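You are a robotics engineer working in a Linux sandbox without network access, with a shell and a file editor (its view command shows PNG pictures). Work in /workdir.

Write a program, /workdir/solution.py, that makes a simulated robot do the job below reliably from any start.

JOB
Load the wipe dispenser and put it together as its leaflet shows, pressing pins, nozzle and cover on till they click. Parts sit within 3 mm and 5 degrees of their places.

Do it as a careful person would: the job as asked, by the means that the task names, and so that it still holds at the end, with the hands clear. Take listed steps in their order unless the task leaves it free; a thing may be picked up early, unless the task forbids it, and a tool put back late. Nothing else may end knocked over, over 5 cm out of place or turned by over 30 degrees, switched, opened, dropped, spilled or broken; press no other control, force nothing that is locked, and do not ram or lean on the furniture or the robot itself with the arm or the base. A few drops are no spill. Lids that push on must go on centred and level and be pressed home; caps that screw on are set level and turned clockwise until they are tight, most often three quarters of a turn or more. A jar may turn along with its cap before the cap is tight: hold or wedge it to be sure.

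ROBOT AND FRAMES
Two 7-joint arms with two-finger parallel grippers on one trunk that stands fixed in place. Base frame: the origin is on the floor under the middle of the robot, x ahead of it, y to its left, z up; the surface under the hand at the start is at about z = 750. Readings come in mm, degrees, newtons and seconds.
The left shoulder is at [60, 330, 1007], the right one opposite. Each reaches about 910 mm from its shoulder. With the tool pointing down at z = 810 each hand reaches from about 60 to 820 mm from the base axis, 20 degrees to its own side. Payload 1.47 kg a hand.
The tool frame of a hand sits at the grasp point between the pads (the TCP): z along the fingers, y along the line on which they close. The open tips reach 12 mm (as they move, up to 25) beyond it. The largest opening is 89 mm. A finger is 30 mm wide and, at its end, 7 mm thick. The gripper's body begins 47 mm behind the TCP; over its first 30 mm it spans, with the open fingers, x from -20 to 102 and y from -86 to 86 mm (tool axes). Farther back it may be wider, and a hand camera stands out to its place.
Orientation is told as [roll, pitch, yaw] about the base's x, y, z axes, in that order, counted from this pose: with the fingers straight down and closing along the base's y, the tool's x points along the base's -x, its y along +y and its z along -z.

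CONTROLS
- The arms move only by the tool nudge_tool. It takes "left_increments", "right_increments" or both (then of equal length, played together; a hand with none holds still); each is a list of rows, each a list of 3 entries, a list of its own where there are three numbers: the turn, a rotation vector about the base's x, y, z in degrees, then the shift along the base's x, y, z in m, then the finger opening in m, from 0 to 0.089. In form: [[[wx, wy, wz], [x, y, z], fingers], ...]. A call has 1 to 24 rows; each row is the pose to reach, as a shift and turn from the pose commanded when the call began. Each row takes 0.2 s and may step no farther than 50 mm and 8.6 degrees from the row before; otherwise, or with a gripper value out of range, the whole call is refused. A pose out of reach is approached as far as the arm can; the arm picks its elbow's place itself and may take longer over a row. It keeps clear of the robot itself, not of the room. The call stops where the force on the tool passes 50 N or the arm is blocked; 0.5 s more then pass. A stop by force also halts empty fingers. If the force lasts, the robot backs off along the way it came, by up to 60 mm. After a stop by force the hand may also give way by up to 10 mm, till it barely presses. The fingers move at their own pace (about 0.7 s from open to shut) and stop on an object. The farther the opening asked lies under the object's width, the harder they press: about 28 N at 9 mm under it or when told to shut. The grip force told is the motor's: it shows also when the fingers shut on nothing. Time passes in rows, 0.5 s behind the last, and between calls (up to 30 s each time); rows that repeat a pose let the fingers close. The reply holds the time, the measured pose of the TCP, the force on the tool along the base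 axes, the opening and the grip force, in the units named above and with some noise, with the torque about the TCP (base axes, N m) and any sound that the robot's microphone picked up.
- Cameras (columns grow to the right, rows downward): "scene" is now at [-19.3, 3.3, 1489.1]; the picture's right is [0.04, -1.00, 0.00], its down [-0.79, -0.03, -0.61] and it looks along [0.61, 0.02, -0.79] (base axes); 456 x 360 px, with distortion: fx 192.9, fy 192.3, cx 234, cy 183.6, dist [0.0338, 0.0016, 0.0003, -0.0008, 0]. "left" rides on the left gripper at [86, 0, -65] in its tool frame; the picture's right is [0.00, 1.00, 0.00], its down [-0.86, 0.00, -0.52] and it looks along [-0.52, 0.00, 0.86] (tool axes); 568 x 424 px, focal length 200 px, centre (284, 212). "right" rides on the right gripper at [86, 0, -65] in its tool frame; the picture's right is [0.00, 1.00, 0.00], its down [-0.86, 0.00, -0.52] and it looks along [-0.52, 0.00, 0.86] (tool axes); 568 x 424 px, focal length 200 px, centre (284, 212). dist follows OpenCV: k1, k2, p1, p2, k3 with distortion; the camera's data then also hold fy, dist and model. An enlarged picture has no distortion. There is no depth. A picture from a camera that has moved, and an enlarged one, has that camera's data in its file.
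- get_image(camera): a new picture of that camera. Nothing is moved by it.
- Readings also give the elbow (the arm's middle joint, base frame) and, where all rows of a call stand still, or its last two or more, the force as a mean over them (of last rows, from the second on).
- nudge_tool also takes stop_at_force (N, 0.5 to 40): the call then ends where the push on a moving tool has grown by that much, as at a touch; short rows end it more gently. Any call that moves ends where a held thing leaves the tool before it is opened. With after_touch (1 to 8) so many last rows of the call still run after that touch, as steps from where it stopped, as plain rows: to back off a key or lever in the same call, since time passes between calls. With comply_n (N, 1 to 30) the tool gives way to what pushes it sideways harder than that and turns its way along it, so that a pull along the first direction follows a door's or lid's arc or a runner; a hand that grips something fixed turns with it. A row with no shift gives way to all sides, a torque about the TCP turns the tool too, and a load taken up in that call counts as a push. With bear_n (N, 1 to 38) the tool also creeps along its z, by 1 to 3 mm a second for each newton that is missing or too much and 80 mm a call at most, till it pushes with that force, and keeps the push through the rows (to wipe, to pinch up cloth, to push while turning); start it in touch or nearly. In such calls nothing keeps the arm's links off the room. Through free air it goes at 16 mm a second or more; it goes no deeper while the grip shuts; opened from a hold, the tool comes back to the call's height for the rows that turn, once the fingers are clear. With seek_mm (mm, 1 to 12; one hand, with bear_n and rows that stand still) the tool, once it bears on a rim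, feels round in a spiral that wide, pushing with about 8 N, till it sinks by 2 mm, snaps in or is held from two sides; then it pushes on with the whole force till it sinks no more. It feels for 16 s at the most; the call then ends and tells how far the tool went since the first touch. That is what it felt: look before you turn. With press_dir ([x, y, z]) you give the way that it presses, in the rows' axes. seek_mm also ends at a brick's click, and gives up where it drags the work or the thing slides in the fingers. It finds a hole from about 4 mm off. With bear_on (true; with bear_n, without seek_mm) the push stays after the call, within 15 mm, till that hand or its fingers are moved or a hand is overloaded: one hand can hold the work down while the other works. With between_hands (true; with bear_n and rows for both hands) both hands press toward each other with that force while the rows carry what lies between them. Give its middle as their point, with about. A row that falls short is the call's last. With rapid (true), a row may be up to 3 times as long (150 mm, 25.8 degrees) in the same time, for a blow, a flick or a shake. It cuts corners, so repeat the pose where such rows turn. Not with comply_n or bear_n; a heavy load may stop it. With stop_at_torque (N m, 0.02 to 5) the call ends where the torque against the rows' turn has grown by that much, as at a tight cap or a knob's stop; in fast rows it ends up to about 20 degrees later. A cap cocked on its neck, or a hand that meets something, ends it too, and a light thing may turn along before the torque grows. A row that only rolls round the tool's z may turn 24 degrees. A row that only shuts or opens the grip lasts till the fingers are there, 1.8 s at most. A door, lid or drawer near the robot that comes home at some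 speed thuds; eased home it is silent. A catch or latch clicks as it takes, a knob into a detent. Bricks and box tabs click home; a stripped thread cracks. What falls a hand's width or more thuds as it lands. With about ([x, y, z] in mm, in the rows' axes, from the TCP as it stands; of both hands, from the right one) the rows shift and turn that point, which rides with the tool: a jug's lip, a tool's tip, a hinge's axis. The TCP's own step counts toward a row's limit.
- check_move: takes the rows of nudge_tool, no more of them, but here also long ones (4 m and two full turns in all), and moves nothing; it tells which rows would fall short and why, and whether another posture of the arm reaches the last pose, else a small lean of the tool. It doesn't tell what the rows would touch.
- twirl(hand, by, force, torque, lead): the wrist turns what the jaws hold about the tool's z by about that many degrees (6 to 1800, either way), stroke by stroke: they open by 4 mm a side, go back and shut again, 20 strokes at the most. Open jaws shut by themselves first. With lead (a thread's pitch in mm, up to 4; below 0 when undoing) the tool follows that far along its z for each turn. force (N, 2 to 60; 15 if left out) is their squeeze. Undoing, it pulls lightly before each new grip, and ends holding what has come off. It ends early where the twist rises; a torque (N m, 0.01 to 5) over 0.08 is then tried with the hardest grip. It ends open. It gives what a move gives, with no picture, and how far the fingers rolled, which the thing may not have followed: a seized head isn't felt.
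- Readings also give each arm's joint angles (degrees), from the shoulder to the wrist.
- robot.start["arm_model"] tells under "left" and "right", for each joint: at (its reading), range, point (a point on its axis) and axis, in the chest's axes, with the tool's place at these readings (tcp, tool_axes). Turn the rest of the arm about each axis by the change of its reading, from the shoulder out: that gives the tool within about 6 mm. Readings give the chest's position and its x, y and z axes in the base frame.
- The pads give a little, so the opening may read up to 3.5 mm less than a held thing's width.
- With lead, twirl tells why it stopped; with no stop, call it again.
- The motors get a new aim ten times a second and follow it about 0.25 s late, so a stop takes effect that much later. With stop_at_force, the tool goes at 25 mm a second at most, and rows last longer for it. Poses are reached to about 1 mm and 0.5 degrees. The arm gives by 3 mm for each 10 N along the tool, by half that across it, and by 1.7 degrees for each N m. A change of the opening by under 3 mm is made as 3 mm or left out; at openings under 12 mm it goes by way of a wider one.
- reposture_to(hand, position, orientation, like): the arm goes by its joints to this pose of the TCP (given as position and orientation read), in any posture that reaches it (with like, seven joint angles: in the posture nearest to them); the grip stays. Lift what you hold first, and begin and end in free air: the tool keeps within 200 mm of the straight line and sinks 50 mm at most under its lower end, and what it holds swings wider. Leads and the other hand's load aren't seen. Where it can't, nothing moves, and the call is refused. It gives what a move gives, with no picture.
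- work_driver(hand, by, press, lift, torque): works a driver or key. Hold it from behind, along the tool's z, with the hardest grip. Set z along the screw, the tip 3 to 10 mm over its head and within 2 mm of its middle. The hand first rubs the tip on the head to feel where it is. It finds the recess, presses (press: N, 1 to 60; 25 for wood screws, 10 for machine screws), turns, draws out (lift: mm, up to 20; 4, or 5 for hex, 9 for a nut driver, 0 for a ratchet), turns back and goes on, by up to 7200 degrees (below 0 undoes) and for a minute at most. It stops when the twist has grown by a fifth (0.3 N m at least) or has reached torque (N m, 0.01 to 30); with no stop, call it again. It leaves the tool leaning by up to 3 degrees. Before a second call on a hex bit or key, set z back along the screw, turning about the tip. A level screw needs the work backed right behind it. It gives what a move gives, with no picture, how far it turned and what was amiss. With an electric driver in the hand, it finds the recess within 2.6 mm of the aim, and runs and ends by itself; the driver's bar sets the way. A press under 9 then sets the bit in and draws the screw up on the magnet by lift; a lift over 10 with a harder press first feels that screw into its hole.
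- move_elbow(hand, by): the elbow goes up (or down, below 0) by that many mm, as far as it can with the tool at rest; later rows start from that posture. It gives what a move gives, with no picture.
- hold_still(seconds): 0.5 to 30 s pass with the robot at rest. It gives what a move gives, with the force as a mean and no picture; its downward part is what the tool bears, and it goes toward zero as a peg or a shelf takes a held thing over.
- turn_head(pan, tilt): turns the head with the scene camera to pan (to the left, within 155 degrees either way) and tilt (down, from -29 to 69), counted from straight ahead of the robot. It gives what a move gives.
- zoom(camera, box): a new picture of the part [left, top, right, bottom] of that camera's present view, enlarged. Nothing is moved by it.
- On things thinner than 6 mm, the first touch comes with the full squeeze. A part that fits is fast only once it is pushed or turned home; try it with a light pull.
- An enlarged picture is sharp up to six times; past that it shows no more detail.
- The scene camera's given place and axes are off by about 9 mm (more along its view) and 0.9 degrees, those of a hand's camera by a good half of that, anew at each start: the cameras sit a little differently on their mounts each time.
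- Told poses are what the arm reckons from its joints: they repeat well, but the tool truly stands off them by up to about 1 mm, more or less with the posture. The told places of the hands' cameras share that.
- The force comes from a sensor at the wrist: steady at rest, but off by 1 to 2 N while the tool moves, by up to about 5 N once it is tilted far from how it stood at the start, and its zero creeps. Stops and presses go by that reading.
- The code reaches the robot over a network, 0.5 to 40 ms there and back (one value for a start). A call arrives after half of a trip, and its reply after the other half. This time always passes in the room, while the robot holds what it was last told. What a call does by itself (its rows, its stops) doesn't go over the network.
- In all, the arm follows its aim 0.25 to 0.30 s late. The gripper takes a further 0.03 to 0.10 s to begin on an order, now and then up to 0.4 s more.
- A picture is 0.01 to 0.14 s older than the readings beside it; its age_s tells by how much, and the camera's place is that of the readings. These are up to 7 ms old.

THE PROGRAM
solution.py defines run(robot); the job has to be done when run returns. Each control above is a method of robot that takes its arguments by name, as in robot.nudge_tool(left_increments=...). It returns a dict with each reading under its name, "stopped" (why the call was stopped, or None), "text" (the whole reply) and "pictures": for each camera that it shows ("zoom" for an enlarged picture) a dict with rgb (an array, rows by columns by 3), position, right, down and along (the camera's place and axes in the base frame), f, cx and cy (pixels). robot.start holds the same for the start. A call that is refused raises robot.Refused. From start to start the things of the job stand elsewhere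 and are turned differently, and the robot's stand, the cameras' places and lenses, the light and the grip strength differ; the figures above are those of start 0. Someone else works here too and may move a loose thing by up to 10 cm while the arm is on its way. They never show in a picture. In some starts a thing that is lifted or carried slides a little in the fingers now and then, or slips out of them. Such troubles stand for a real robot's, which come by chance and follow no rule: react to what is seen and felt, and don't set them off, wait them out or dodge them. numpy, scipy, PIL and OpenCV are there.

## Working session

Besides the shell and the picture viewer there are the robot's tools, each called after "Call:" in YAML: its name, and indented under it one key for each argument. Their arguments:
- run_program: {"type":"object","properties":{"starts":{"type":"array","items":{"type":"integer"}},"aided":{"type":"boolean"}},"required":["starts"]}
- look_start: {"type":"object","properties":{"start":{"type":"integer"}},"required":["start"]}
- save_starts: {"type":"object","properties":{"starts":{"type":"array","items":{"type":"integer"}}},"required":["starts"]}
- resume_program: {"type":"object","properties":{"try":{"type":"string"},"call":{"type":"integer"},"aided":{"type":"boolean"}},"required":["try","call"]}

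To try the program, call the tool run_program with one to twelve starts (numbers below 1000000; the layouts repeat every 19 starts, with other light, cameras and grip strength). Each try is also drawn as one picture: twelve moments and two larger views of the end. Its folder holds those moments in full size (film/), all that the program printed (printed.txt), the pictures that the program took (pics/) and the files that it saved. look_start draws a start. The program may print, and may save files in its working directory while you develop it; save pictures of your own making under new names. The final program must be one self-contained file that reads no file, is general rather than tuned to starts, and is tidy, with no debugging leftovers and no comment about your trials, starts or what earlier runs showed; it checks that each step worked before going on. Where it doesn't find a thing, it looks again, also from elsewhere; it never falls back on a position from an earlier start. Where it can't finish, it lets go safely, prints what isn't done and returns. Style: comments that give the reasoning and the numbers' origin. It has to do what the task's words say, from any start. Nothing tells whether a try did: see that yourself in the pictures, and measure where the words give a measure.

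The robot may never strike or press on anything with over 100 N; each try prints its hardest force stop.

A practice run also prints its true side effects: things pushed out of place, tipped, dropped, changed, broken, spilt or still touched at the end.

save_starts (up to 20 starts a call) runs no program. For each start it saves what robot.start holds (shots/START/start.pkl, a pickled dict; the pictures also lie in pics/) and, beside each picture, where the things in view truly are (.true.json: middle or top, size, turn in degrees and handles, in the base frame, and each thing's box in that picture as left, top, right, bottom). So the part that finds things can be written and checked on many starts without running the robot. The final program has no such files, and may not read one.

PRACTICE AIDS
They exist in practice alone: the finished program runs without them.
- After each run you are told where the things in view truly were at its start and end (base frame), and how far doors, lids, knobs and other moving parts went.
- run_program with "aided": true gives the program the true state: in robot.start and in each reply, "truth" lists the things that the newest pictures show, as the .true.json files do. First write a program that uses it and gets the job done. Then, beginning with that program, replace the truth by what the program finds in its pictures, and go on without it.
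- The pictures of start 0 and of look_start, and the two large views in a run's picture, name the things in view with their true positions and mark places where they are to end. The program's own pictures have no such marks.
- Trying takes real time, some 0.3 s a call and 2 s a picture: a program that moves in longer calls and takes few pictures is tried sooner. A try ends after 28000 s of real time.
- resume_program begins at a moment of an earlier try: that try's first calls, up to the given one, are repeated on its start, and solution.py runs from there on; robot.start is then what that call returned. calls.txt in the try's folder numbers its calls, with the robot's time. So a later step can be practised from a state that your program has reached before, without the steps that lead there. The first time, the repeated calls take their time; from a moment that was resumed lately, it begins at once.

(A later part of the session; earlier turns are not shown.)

Call:
run_program:
  starts: [195,196,197,198,199,200,201,202,203,204,205,207]

```text
start 195: the program ran to its end; ended at 925 s after 618 calls; force stops 0; side effects: none; picture: runs/062_start195/film.png
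truly, at the start (base frame, mm): moisture pad middle [710.0, 325.0, 775.0], turned -90.0 degrees; wipe refill middle [610.0, 325.0, 770.0], turned -90.0 degrees; wipe refill middle [488.0, 375.0, 770.0], turned 6.0 degrees; weight plate middle [533.0, 190.0, 769.0], turned 1.0 degrees; side window middle [605.0, 476.0, 792.0], turned 0.0 degrees; side window middle [605.0, 436.0, 792.0], turned 0.0 degrees; dispenser lid middle [700.0, -115.0, 773.0], turned -90.0 degrees; corner pin middle [572.0, -98.0, 770.0], turned -117.0 degrees; corner pin middle [460.0, -123.0, 770.0], turned -55.0 degrees; corner pin middle [553.0, -63.0, 770.0], turned -150.0 degrees; corner pin middle [627.0, -225.0, 770.0], turned 167.0 degrees; nozzle middle [522.0, -141.0, 770.0], turned -7.0 degrees; nozzle cover middle [547.0, -207.0, 775.0], turned 10.0 degrees; dispenser case middle [650.0, 110.0, 798.0], turned -90.0 degrees; dispenser parts board middle [605.0, 110.0, 764.0], turned -90.0 degrees
truly, at the end (base frame, mm): moisture pad middle [651.0, 110.0, 779.0], turned 90.0 degrees; wipe refill middle [651.0, 109.0, 792.0], turned 90.0 degrees; wipe refill middle [651.0, 110.0, 808.0], turned -90.0 degrees; weight plate middle [650.0, 110.0, 823.0], turned -90.0 degrees; side window middle [614.0, 110.0, 804.0], turned 90.0 degrees; side window middle [687.0, 110.0, 804.0], turned 90.0 degrees; dispenser lid middle [650.0, 110.0, 839.0], turned -90.0 degrees; corner pin middle [621.0, 185.0, 837.0], turned 75.0 degrees; corner pin middle [680.0, 35.0, 838.0], turned -80.0 degrees; corner pin middle [679.0, 185.0, 838.0], turned 89.0 degrees; corner pin middle [622.0, 35.0, 838.0], turned -124.0 degrees; nozzle middle [650.0, 110.0, 851.0], turned 96.0 degrees; nozzle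 cover middle [650.0, 110.0, 863.0], turned 128.0 degrees
truly, parts that move: navy bottle lid turns from 0 (shut) to 150 (open) degrees: -0 at the start, -0 to -0 on the way, -0 at the end
DONE

start 196: the program ran to its end; ended at 872 s after 598 calls; force stops 1, the hardest at 50 N; side effects: none; picture: runs/062_start196/film.png
truly, at the start (base frame, mm): moisture pad middle [660.0, 175.0, 775.0], turned -90.0 degrees; wipe refill middle [560.0, 175.0, 770.0], turned -90.0 degrees; wipe refill middle [451.0, 75.0, 770.0], turned -158.0 degrees; weight plate middle [437.0, -77.0, 769.0], turned -153.0 degrees; side window middle [555.0, 326.0, 792.0], turned 0.0 degrees; side window middle [555.0, 286.0, 792.0], turned 0.0 degrees; dispenser lid middle [649.0, -365.0, 773.0], turned 178.0 degrees; corner pin middle [600.0, 88.0, 770.0], turned -54.0 degrees; corner pin middle [504.0, -196.0, 770.0], turned 148.0 degrees; corner pin middle [437.0, -239.0, 770.0], turned -33.0 degrees; corner pin middle [524.0, -372.0, 770.0], turned 94.0 degrees; nozzle middle [405.0, -186.0, 770.0], turned -147.0 degrees; nozzle cover middle [451.0, -357.0, 775.0], turned 82.0 degrees; dispenser case middle [600.0, -40.0, 798.0], turned -90.0 degrees; dispenser parts board middle [555.0, -40.0, 764.0], turned -90.0 degrees; dispenser leaflet middle [821.0, 0.0, 883.0], turned -90.0 degrees
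truly, at the end (base frame, mm): moisture pad middle [601.0, -40.0, 779.0], turned -90.0 degrees; wipe refill middle [601.0, -40.0, 792.0], turned -90.0 degrees; wipe refill middle [601.0, -39.0, 808.0], turned 90.0 degrees; weight plate middle [601.0, -41.0, 823.0], turned -90.0 degrees; side window middle [636.0, -40.0, 804.0], turned 90.0 degrees; side window middle [564.0, -40.0, 804.0], turned -90.0 degrees; dispenser lid middle [601.0, -40.0, 839.0], turned -90.0 degrees; corner pin middle [629.0, 35.0, 838.0], turned 85.0 degrees; corner pin middle [571.0, 35.0, 837.0], turned 174.0 degrees; corner pin middle [629.0, -115.0, 838.0], turned -89.0 degrees; corner pin middle [571.0, -115.0, 838.0], turned -166.0 degrees; nozzle middle [601.0, -40.0, 851.0], turned 100.0 degrees; nozzle cover middle [601.0, -40.0, 863.0], turned -10.0 degrees
truly, parts that move: navy bottle lid turns from 0 (shut) to 150 (open) degrees: -0 at the start, -0 to -0 on the way, -0 at the end
DONE

start 197: the program ran to its end; ended at 879 s after 599 calls; force stops 0; side effects: none; picture: runs/062_start197/film.png
truly, at the start (base frame, mm): moisture pad middle [560.0, 225.0, 775.0], turned -90.0 degrees; wipe refill middle [478.0, 178.0, 770.0], turned 102.0 degrees; wipe refill middle [340.0, 296.0, 770.0], turned 66.0 degrees; weight plate middle [353.0, 41.0, 769.0], turned -132.0 degrees; side window middle [455.0, 376.0, 792.0], turned 0.0 degrees; side window middle [455.0, 336.0, 792.0], turned 0.0 degrees; dispenser lid middle [550.0, -215.0, 773.0], turned -90.0 degrees; corner pin middle [463.0, -372.0, 770.0], turned 60.0 degrees; corner pin middle [335.0, -268.0, 770.0], turned -142.0 degrees; corner pin middle [375.0, -89.0, 770.0], turned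 131.0 degrees; corner pin middle [315.0, -227.0, 770.0], turned 102.0 degrees; nozzle middle [390.0, -168.0, 770.0], turned 45.0 degrees; nozzle cover middle [404.0, -372.0, 775.0], turned -7.0 degrees; dispenser case middle [500.0, 10.0, 798.0], turned -90.0 degrees; dispenser parts board middle [455.0, 10.0, 764.0], turned -90.0 degrees; dispenser leaflet middle [721.0, 50.0, 883.0], turned -90.0 degrees
truly, at the end (base frame, mm): moisture pad middle [500.0, 10.0, 779.0], turned 91.0 degrees; wipe refill middle [500.0, 10.0, 792.0], turned 91.0 degrees; wipe refill middle [500.0, 10.0, 808.0], turned -89.0 degrees; weight plate middle [501.0, 10.0, 823.0], turned -89.0 degrees; side window middle [464.0, 7.0, 804.0], turned -89.0 degrees; side window middle [537.0, 9.0, 804.0], turned -89.0 degrees; dispenser lid middle [500.0, 8.0, 839.0], turned -89.0 degrees; corner pin middle [473.0, -68.0, 838.0], turned 44.0 degrees; corner pin middle [528.0, 84.0, 838.0], turned 56.0 degrees; corner pin middle [531.0, -66.0, 838.0], turned -50.0 degrees; corner pin middle [470.0, 82.0, 837.0], turned -43.0 degrees; nozzle middle [500.0, 8.0, 851.0], turned -65.0 degrees; nozzle cover middle [500.0, 8.0, 863.0], turned -102.0 degrees; dispenser case middle [500.0, 8.0, 798.0], turned -89.0 degrees
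DONE

start 198: the program ran to its end; ended at 918 s after 626 calls; force stops 0; side effects: none; picture: runs/062_start198/film.png
truly, at the start (base frame, mm): moisture pad middle [560.0, 175.0, 775.0], turned -90.0 degrees; wipe refill middle [460.0, 175.0, 770.0], turned -90.0 degrees; wipe refill middle [324.0, 265.0, 770.0], turned 68.0 degrees; weight plate middle [291.0, -109.0, 768.0], turned 88.0 degrees; side window middle [455.0, 326.0, 792.0], turned 0.0 degrees; side window middle [455.0, 286.0, 792.0], turned 0.0 degrees; dispenser lid middle [550.0, -265.0, 773.0], turned -90.0 degrees; corner pin middle [423.0, 4.0, 770.0], turned -59.0 degrees; corner pin middle [418.0, -235.0, 770.0], turned -144.0 degrees; corner pin middle [402.0, -307.0, 770.0], turned -47.0 degrees; corner pin middle [348.0, -183.0, 770.0], turned -114.0 degrees; nozzle middle [403.0, -144.0, 770.0], turned 114.0 degrees; nozzle cover middle [473.0, -402.0, 775.0], turned -66.0 degrees; dispenser case middle [500.0, -40.0, 798.0], turned -90.0 degrees; dispenser parts board middle [455.0, -40.0, 764.0], turned -90.0 degrees; dispenser leaflet middle [721.0, 0.0, 883.0], turned -90.0 degrees
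truly, at the end (base frame, mm): moisture pad middle [500.0, -41.0, 779.0], turned -90.0 degrees; wipe refill middle [501.0, -40.0, 792.0], turned -90.0 degrees; wipe refill middle [500.0, -40.0, 808.0], turned 90.0 degrees; weight plate middle [500.0, -40.0, 823.0], turned 90.0 degrees; side window middle [464.0, -40.0, 804.0], turned -90.0 degrees; side window middle [537.0, -40.0, 804.0], turned -90.0 degrees; dispenser lid middle [500.0, -40.0, 839.0], turned -90.0 degrees; corner pin middle [529.0, -115.0, 837.0], turned 49.0 degrees; corner pin middle [471.0, -115.0, 837.0], turned -88.0 degrees; corner pin middle [471.0, 35.0, 838.0], turned 101.0 degrees; corner pin middle [529.0, 35.0, 838.0], turned 71.0 degrees; nozzle middle [500.0, -40.0, 851.0], turned 170.0 degrees; nozzle cover middle [500.0, -40.0, 863.0], turned -25.0 degrees; dispenser case middle [500.0, -40.0, 798.0], turned -90.0 degrees; dispenser parts board middle [455.0, -40.0, 764.0], turned -90.0 degrees
DONE

start 199: the program ran to its end; ended at 916 s after 609 calls; force stops 0; side effects: none; picture: runs/062_start199/film.png
truly, at the start (base frame, mm): moisture pad middle [510.0, 225.0, 775.0], turned -90.0 degrees; wipe refill middle [410.0, 225.0, 770.0], turned -90.0 degrees; wipe refill middle [287.0, 232.0, 770.0], turned 59.0 degrees; weight plate middle [336.0, 11.0, 769.0], turned -113.0 degrees; side window middle [405.0, 376.0, 792.0], turned 0.0 degrees; side window middle [405.0, 336.0, 792.0], turned 0.0 degrees; dispenser lid middle [500.0, -215.0, 773.0], turned -90.0 degrees; corner pin middle [296.0, -316.0, 770.0], turned -157.0 degrees; corner pin middle [364.0, -107.0, 770.0], turned -61.0 degrees; corner pin middle [430.0, -157.0, 770.0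], turned -87.0 degrees; corner pin middle [384.0, -369.0, 770.0], turned -145.0 degrees; nozzle middle [232.0, -261.0, 764.0], turned 139.0 degrees; nozzle cover middle [236.0, -133.0, 772.0], turned 101.0 degrees; dispenser case middle [450.0, 10.0, 798.0], turned -90.0 degrees; dispenser parts board middle [405.0, 10.0, 764.0], turned -90.0 degrees; dispenser leaflet middle [671.0, 50.0, 883.0], turned -90.0 degrees
truly, at the end (base frame, mm): moisture pad middle [451.0, 10.0, 779.0], turned -90.0 degrees; wipe refill middle [451.0, 9.0, 792.0], turned 90.0 degrees; wipe refill middle [450.0, 10.0, 808.0], turned 90.0 degrees; weight plate middle [451.0, 10.0, 823.0], turned -90.0 degrees; side window middle [414.0, 10.0, 804.0], turned -90.0 degrees; side window middle [487.0, 10.0, 804.0], turned -90.0 degrees; dispenser lid middle [451.0, 10.0, 839.0], turned -90.0 degrees; corner pin middle [422.0, 85.0, 837.0], turned 101.0 degrees; corner pin middle [480.0, 85.0, 838.0], turned -49.0 degrees; corner pin middle [479.0, -65.0, 838.0], turned 71.0 degrees; corner pin middle [421.0, -65.0, 838.0], turned 33.0 degrees; nozzle middle [451.0, 10.0, 851.0], turned 132.0 degrees; nozzle cover middle [451.0, 10.0, 863.0], turned -2.0 degrees; dispenser case middle [451.0, 10.0, 798.0], turned -90.0 degrees; dispenser parts board middle [405.0, 10.0, 764.0], turned -90.0 degrees; wet wipe middle [678.0, -236.0, 759.0], its own corners [[690.0, -217.0, 756.0], [725.0, -195.0, 753.0], [630.0, -283.0, 772.0], [638.0, -295.0, 750.0]], 27% lying open
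DONE

start 200: the program ran to its end; ended at 865 s after 582 calls; force stops 0; side effects: none; picture: runs/062_start200/film.png
truly, at the start (base frame, mm): moisture pad middle [560.0, 225.0, 775.0], turned -90.0 degrees; wipe refill middle [363.0, 215.0, 770.0], turned -5.0 degrees; wipe refill middle [351.0, 333.0, 770.0], turned -97.0 degrees; weight plate middle [371.0, -111.0, 769.0], turned -111.0 degrees; side window middle [455.0, 376.0, 792.0], turned 0.0 degrees; side window middle [455.0, 336.0, 792.0], turned 0.0 degrees; dispenser lid middle [559.0, -282.0, 773.0], turned -103.0 degrees; corner pin middle [463.0, -354.0, 770.0], turned -115.0 degrees; corner pin middle [356.0, -365.0, 770.0], turned 124.0 degrees; corner pin middle [370.0, -325.0, 770.0], turned 71.0 degrees; corner pin middle [421.0, -300.0, 770.0], turned 164.0 degrees; nozzle middle [285.0, 145.0, 765.0], turned 7.0 degrees; nozzle cover middle [304.0, -327.0, 775.0], turned -13.0 degrees; dispenser case middle [500.0, 10.0, 798.0], turned -90.0 degrees; dispenser parts board middle [455.0, 10.0, 764.0], turned -90.0 degrees; dispenser leaflet middle [721.0, 50.0, 883.0], turned -90.0 degrees
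truly, at the end (base frame, mm): moisture pad middle [501.0, 9.0, 779.0], turned -90.0 degrees; wipe refill middle [501.0, 9.0, 808.0], turned 90.0 degrees; wipe refill middle [502.0, 9.0, 792.0], turned 90.0 degrees; weight plate middle [501.0, 10.0, 823.0], turned -90.0 degrees; side window middle [464.0, 10.0, 804.0], turned -90.0 degrees; side window middle [537.0, 11.0, 804.0], turned -90.0 degrees; dispenser lid middle [501.0, 10.0, 839.0], turned 90.0 degrees; corner pin middle [530.0, -65.0, 838.0], turned -44.0 degrees; corner pin middle [529.0, 85.0, 838.0], turned 63.0 degrees; corner pin middle [472.0, -65.0, 837.0], turned 6.0 degrees; corner pin middle [471.0, 85.0, 838.0], turned 99.0 degrees; nozzle middle [501.0, 10.0, 851.0], turned 96.0 degrees; nozzle cover middle [501.0, 10.0, 863.0], turned 176.0 degrees; dispenser case middle [501.0, 10.0, 798.0], turned -90.0 degrees
truly, parts that move: navy bottle lid turns from 0 (shut) to 150 (open) degrees: -0 at the start, -0 to -0 on the way, -0 at the end
DONE

start 201: the program ran to its end; ended at 1026 s after 758 calls; force stops 0; side effects: none; picture: runs/062_start201/film.png
truly, at the start (base frame, mm): moisture pad middle [660.0, 275.0, 775.0], turned -90.0 degrees; wipe refill middle [442.0, 389.0, 770.0], turned -124.0 degrees; wipe refill middle [473.0, 237.0, 770.0], turned 77.0 degrees; weight plate middle [435.0, -33.0, 769.0], turned -18.0 degrees; side window middle [555.0, 426.0, 792.0], turned 0.0 degrees; side window middle [555.0, 386.0, 792.0], turned 0.0 degrees; dispenser lid middle [672.0, -249.0, 773.0], turned -128.0 degrees; corner pin middle [505.0, 61.0, 770.0], turned -73.0 degrees; corner pin middle [531.0, -55.0, 770.0], turned -81.0 degrees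; corner pin middle [448.0, 39.0, 770.0], turned -59.0 degrees; corner pin middle [452.0, -301.0, 770.0], turned -166.0 degrees; nozzle middle [610.0, -118.0, 770.0], turned 27.0 degrees; nozzle cover middle [387.0, -287.0, 773.0], turned 77.0 degrees; dispenser case middle [600.0, 60.0, 798.0], turned -90.0 degrees; dispenser parts board middle [555.0, 60.0, 764.0], turned -90.0 degrees; dispenser leaflet middle [821.0, 100.0, 883.0], turned -90.0 degrees
truly, at the end (base frame, mm): moisture pad middle [600.0, 60.0, 779.0], turned 90.0 degrees; wipe refill middle [600.0, 60.0, 808.0], turned 90.0 degrees; wipe refill middle [601.0, 60.0, 792.0], turned -90.0 degrees; weight plate middle [601.0, 60.0, 823.0], turned 90.0 degrees; side window middle [637.0, 60.0, 804.0], turned -90.0 degrees; side window middle [563.0, 60.0, 804.0], turned -90.0 degrees; dispenser lid middle [600.0, 60.0, 839.0], turned -90.0 degrees; corner pin middle [629.0, 135.0, 838.0], turned 89.0 degrees; corner pin middle [571.0, -15.0, 837.0], turned -161.0 degrees; corner pin middle [571.0, 135.0, 837.0], turned 104.0 degrees; corner pin middle [629.0, -15.0, 838.0], turned -115.0 degrees; nozzle middle [600.0, 60.0, 851.0], turned 123.0 degrees; nozzle cover middle [600.0, 60.0, 863.0], turned -43.0 degrees
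truly, parts that move: navy bottle lid turns from 0 (shut) to 150 (open) degrees: -0 at the start, -0 to -0 on the way, -0 at the end
DONE

start 202: the program ran to its end; ended at 891 s after 603 calls; force stops 0; side effects: none; picture: runs/062_start202/film.png
truly, at the start (base frame, mm): moisture pad middle [660.0, 225.0, 775.0], turned -90.0 degrees; wipe refill middle [529.0, 148.0, 770.0], turned 9.0 degrees; wipe refill middle [451.0, 258.0, 770.0], turned 8.0 degrees; weight plate middle [414.0, 14.0, 769.0], turned -121.0 degrees; side window middle [555.0, 376.0, 792.0], turned 0.0 degrees; side window middle [555.0, 336.0, 792.0], turned 0.0 degrees; dispenser lid middle [669.0, -269.0, 770.0], turned 167.0 degrees; corner pin middle [502.0, -344.0, 770.0], turned 1.0 degrees; corner pin middle [435.0, -144.0, 770.0], turned -3.0 degrees; corner pin middle [405.0, -84.0, 770.0], turned -38.0 degrees; corner pin middle [480.0, -207.0, 770.0], turned 27.0 degrees; nozzle middle [490.0, -111.0, 770.0], turned -31.0 degrees; nozzle cover middle [443.0, -308.0, 775.0], turned -115.0 degrees; dispenser case middle [600.0, 10.0, 798.0], turned -90.0 degrees; dispenser parts board middle [555.0, 10.0, 764.0], turned -90.0 degrees
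truly, at the end (base frame, mm): moisture pad middle [601.0, 10.0, 779.0], turned 90.0 degrees; wipe refill middle [601.0, 9.0, 808.0], turned 90.0 degrees; wipe refill middle [601.0, 11.0, 792.0], turned -90.0 degrees; weight plate middle [601.0, 10.0, 823.0], turned -90.0 degrees; side window middle [564.0, 10.0, 804.0], turned -90.0 degrees; side window middle [637.0, 10.0, 804.0], turned -90.0 degrees; dispenser lid middle [600.0, 10.0, 839.0], turned -90.0 degrees; corner pin middle [629.0, 85.0, 838.0], turned -76.0 degrees; corner pin middle [571.0, -65.0, 837.0], turned -165.0 degrees; corner pin middle [629.0, -65.0, 838.0], turned -90.0 degrees; corner pin middle [571.0, 85.0, 837.0], turned 141.0 degrees; nozzle middle [600.0, 10.0, 851.0], turned -19.0 degrees; nozzle cover middle [600.0, 10.0, 863.0], turned 37.0 degrees
truly, parts that move: navy bottle lid turns from 0 (shut) to 150 (open) degrees: -0 at the start, -0 to -0 on the way, -0 at the end
DONE

start 203: the program ran to its end; ended at 1058 s after 717 calls; force stops 0; side effects: none; picture: runs/062_start203/film.png
truly, at the start (base frame, mm): moisture pad middle [710.0, 225.0, 775.0], turned -90.0 degrees; wipe refill middle [610.0, 225.0, 770.0], turned -90.0 degrees; wipe refill middle [518.0, 204.0, 770.0], turned 83.0 degrees; weight plate middle [491.0, -62.0, 769.0], turned -74.0 degrees; side window middle [605.0, 376.0, 792.0], turned 0.0 degrees; side window middle [605.0, 336.0, 792.0], turned 0.0 degrees; dispenser lid middle [711.0, -297.0, 773.0], turned 119.0 degrees; corner pin middle [470.0, 65.0, 770.0], turned -123.0 degrees; corner pin middle [529.0, -275.0, 770.0], turned -152.0 degrees; corner pin middle [481.0, -335.0, 770.0], turned 142.0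 degrees; corner pin middle [551.0, -222.0, 770.0], turned -21.0 degrees; nozzle middle [541.0, 54.0, 770.0], turned 99.0 degrees; nozzle cover middle [588.0, -333.0, 775.0], turned 88.0 degrees; dispenser case middle [650.0, 10.0, 798.0], turned -90.0 degrees; dispenser parts board middle [605.0, 10.0, 764.0], turned -90.0 degrees
truly, at the end (base frame, mm): moisture pad middle [650.0, 9.0, 779.0], turned 90.0 degrees; wipe refill middle [650.0, 9.0, 792.0], turned 90.0 degrees; wipe refill middle [650.0, 10.0, 808.0], turned 90.0 degrees; weight plate middle [650.0, 10.0, 823.0], turned 90.0 degrees; side window middle [613.0, 10.0, 804.0], turned -90.0 degrees; side window middle [686.0, 10.0, 804.0], turned 90.0 degrees; dispenser lid middle [650.0, 10.0, 839.0], turned 90.0 degrees; corner pin middle [679.0, -65.0, 838.0], turned 105.0 degrees; corner pin middle [679.0, 85.0, 838.0], turned 90.0 degrees; corner pin middle [621.0, 85.0, 837.0], turned 86.0 degrees; corner pin middle [621.0, -65.0, 838.0], turned -166.0 degrees; nozzle middle [650.0, 10.0, 851.0], turned -20.0 degrees; nozzle cover middle [650.0, 10.0, 863.0], turned 176.0 degrees
truly, parts that move: navy bottle lid turns from 0 (shut) to 150 (open) degrees: -0 at the start, -0 to -0 on the way, -0 at the end
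DONE

start 204: the program ran to its end; ended at 957 s after 627 calls; force stops 1, the hardest at 50 N; side effects: none; picture: runs/062_start204/film.png
truly, at the start (base frame, mm): moisture pad middle [560.0, 175.0, 775.0], turned -90.0 degrees; wipe refill middle [460.0, 175.0, 770.0], turned -90.0 degrees; wipe refill middle [369.0, 208.0, 770.0], turned 85.0 degrees; weight plate middle [329.0, 16.0, 769.0], turned 36.0 degrees; side window middle [455.0, 326.0, 792.0], turned 0.0 degrees; side window middle [455.0, 286.0, 792.0], turned 0.0 degrees; dispenser lid middle [522.0, -310.0, 773.0], turned 93.0 degrees; corner pin middle [395.0, -75.0, 770.0], turned 135.0 degrees; corner pin middle [274.0, -324.0, 763.0], turned 174.0 degrees; corner pin middle [409.0, -411.0, 770.0], turned 122.0 degrees; corner pin middle [464.0, -160.0, 770.0], turned -131.0 degrees; nozzle middle [335.0, -377.0, 770.0], turned 162.0 degrees; nozzle cover middle [411.0, -198.0, 775.0], turned -12.0 degrees; dispenser case middle [500.0, -40.0, 798.0], turned -90.0 degrees; dispenser parts board middle [455.0, -40.0, 764.0], turned -90.0 degrees; wet wipe middle [729.0, -286.0, 759.0], its own corners [[740.0, -267.0, 756.0], [775.0, -244.0, 753.0], [680.0, -333.0, 772.0], [688.0, -345.0, 750.0]], 27% lying open
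truly, at the end (base frame, mm): moisture pad middle [500.0, -40.0, 779.0], turned 90.0 degrees; wipe refill middle [500.0, -40.0, 792.0], turned 90.0 degrees; wipe refill middle [500.0, -39.0, 808.0], turned -90.0 degrees; weight plate middle [501.0, -40.0, 823.0], turned -90.0 degrees; side window middle [537.0, -40.0, 804.0], turned -90.0 degrees; side window middle [463.0, -40.0, 804.0], turned -90.0 degrees; dispenser lid middle [500.0, -40.0, 839.0], turned 90.0 degrees; corner pin middle [529.0, 35.0, 837.0], turned -24.0 degrees; corner pin middle [529.0, -115.0, 837.0], turned 146.0 degrees; corner pin middle [471.0, -115.0, 837.0], turned 56.0 degrees; corner pin middle [471.0, 35.0, 837.0], turned 167.0 degrees; nozzle middle [500.0, -40.0, 851.0], turned -15.0 degrees; nozzle cover middle [500.0, -40.0, 863.0], turned 132.0 degrees; dispenser case middle [500.0, -40.0, 798.0], turned -90.0 degrees; dispenser parts board middle [455.0, -40.0, 764.0], turned -90.0 degrees
truly, parts that move: navy bottle lid turns from 0 (shut) to 150 (open) degrees: -0 at the start, -0 to -0 on the way, -0 at the end
DONE

start 205: the program ran to its end; ended at 891 s after 605 calls; force stops 0; side effects: none; picture: runs/062_start205/film.png
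truly, at the start (base frame, mm): moisture pad middle [610.0, 175.0, 775.0], turned -90.0 degrees; wipe refill middle [513.0, 158.0, 770.0], turned 71.0 degrees; wipe refill middle [392.0, 183.0, 770.0], turned -95.0 degrees; weight plate middle [418.0, -10.0, 769.0], turned -24.0 degrees; side window middle [505.0, 326.0, 792.0], turned 0.0 degrees; side window middle [505.0, 286.0, 792.0], turned 0.0 degrees; dispenser lid middle [600.0, -265.0, 773.0], turned -90.0 degrees; corner pin middle [404.0, -159.0, 770.0], turned -47.0 degrees; corner pin middle [502.0, -415.0, 770.0], turned 171.0 degrees; corner pin middle [548.0, -398.0, 770.0], turned 163.0 degrees; corner pin middle [533.0, -166.0, 770.0], turned 50.0 degrees; nozzle middle [453.0, -214.0, 770.0], turned 122.0 degrees; nozzle cover middle [372.0, -357.0, 775.0], turned 123.0 degrees; dispenser case middle [550.0, -40.0, 798.0], turned -90.0 degrees; dispenser parts board middle [505.0, -40.0, 764.0], turned -90.0 degrees; dispenser leaflet middle [771.0, 0.0, 883.0], turned -90.0 degrees
truly, at the end (base frame, mm): moisture pad middle [551.0, -41.0, 779.0], turned -90.0 degrees; wipe refill middle [551.0, -40.0, 792.0], turned 90.0 degrees; wipe refill middle [551.0, -40.0, 808.0], turned 90.0 degrees; weight plate middle [551.0, -41.0, 823.0], turned -90.0 degrees; side window middle [587.0, -40.0, 804.0], turned -90.0 degrees; side window middle [514.0, -41.0, 804.0], turned -89.0 degrees; dispenser lid middle [550.0, -40.0, 839.0], turned 90.0 degrees; corner pin middle [580.0, -115.0, 838.0], turned -73.0 degrees; corner pin middle [580.0, 35.0, 838.0], turned 75.0 degrees; corner pin middle [522.0, -115.0, 838.0], turned -78.0 degrees; corner pin middle [522.0, 35.0, 837.0], turned 64.0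 degrees; nozzle middle [550.0, -40.0, 851.0], turned -122.0 degrees; nozzle cover middle [550.0, -40.0, 863.0], turned 0.0 degrees; dispenser case middle [551.0, -40.0, 798.0], turned -90.0 degrees; dispenser parts board middle [505.0, -40.0, 764.0], turned -90.0 degrees
DONE

start 207: the program ran to its end; ended at 868 s after 579 calls; force stops 0; side effects: none; picture: runs/062_start207/film.png
truly, at the start (base frame, mm): moisture pad middle [610.0, 225.0, 775.0], turned -90.0 degrees; wipe refill middle [510.0, 225.0, 770.0], turned -90.0 degrees; wipe refill middle [424.0, 186.0, 770.0], turned -108.0 degrees; weight plate middle [377.0, -77.0, 769.0], turned -150.0 degrees; side window middle [505.0, 376.0, 792.0], turned 0.0 degrees; side window middle [505.0, 336.0, 792.0], turned 0.0 degrees; dispenser lid middle [620.0, -233.0, 770.0], turned 6.0 degrees; corner pin middle [527.0, -367.0, 770.0], turned 11.0 degrees; corner pin middle [652.0, 1.0, 770.0], turned -31.0 degrees; corner pin middle [397.0, 64.0, 770.0], turned 103.0 degrees; corner pin middle [388.0, 25.0, 770.0], turned 128.0 degrees; nozzle middle [349.0, -242.0, 770.0], turned -89.0 degrees; nozzle cover middle [424.0, -305.0, 775.0], turned 52.0 degrees; dispenser case middle [550.0, 10.0, 798.0], turned -90.0 degrees; dispenser parts board middle [505.0, 10.0, 764.0], turned -90.0 degrees
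truly, at the end (base frame, mm): moisture pad middle [550.0, 11.0, 779.0], turned 90.0 degrees; wipe refill middle [551.0, 10.0, 808.0], turned -90.0 degrees; wipe refill middle [551.0, 10.0, 792.0], turned -90.0 degrees; weight plate middle [550.0, 10.0, 823.0], turned -90.0 degrees; side window middle [514.0, 10.0, 804.0], turned -90.0 degrees; side window middle [587.0, 10.0, 804.0], turned -90.0 degrees; dispenser lid middle [550.0, 10.0, 839.0], turned 90.0 degrees; corner pin middle [521.0, -65.0, 838.0], turned -127.0 degrees; corner pin middle [521.0, 85.0, 837.0], turned 102.0 degrees; corner pin middle [579.0, 85.0, 838.0], turned -165.0 degrees; corner pin middle [579.0, -65.0, 838.0], turned -62.0 degrees; nozzle middle [550.0, 10.0, 851.0], turned -85.0 degrees; nozzle cover middle [550.0, 10.0, 863.0], turned 176.0 degrees
truly, parts that move: navy bottle lid turns from 0 (shut) to 150 (open) degrees: -0 at the start, -0 to -0 on the way, -0 at the end
DONE
```

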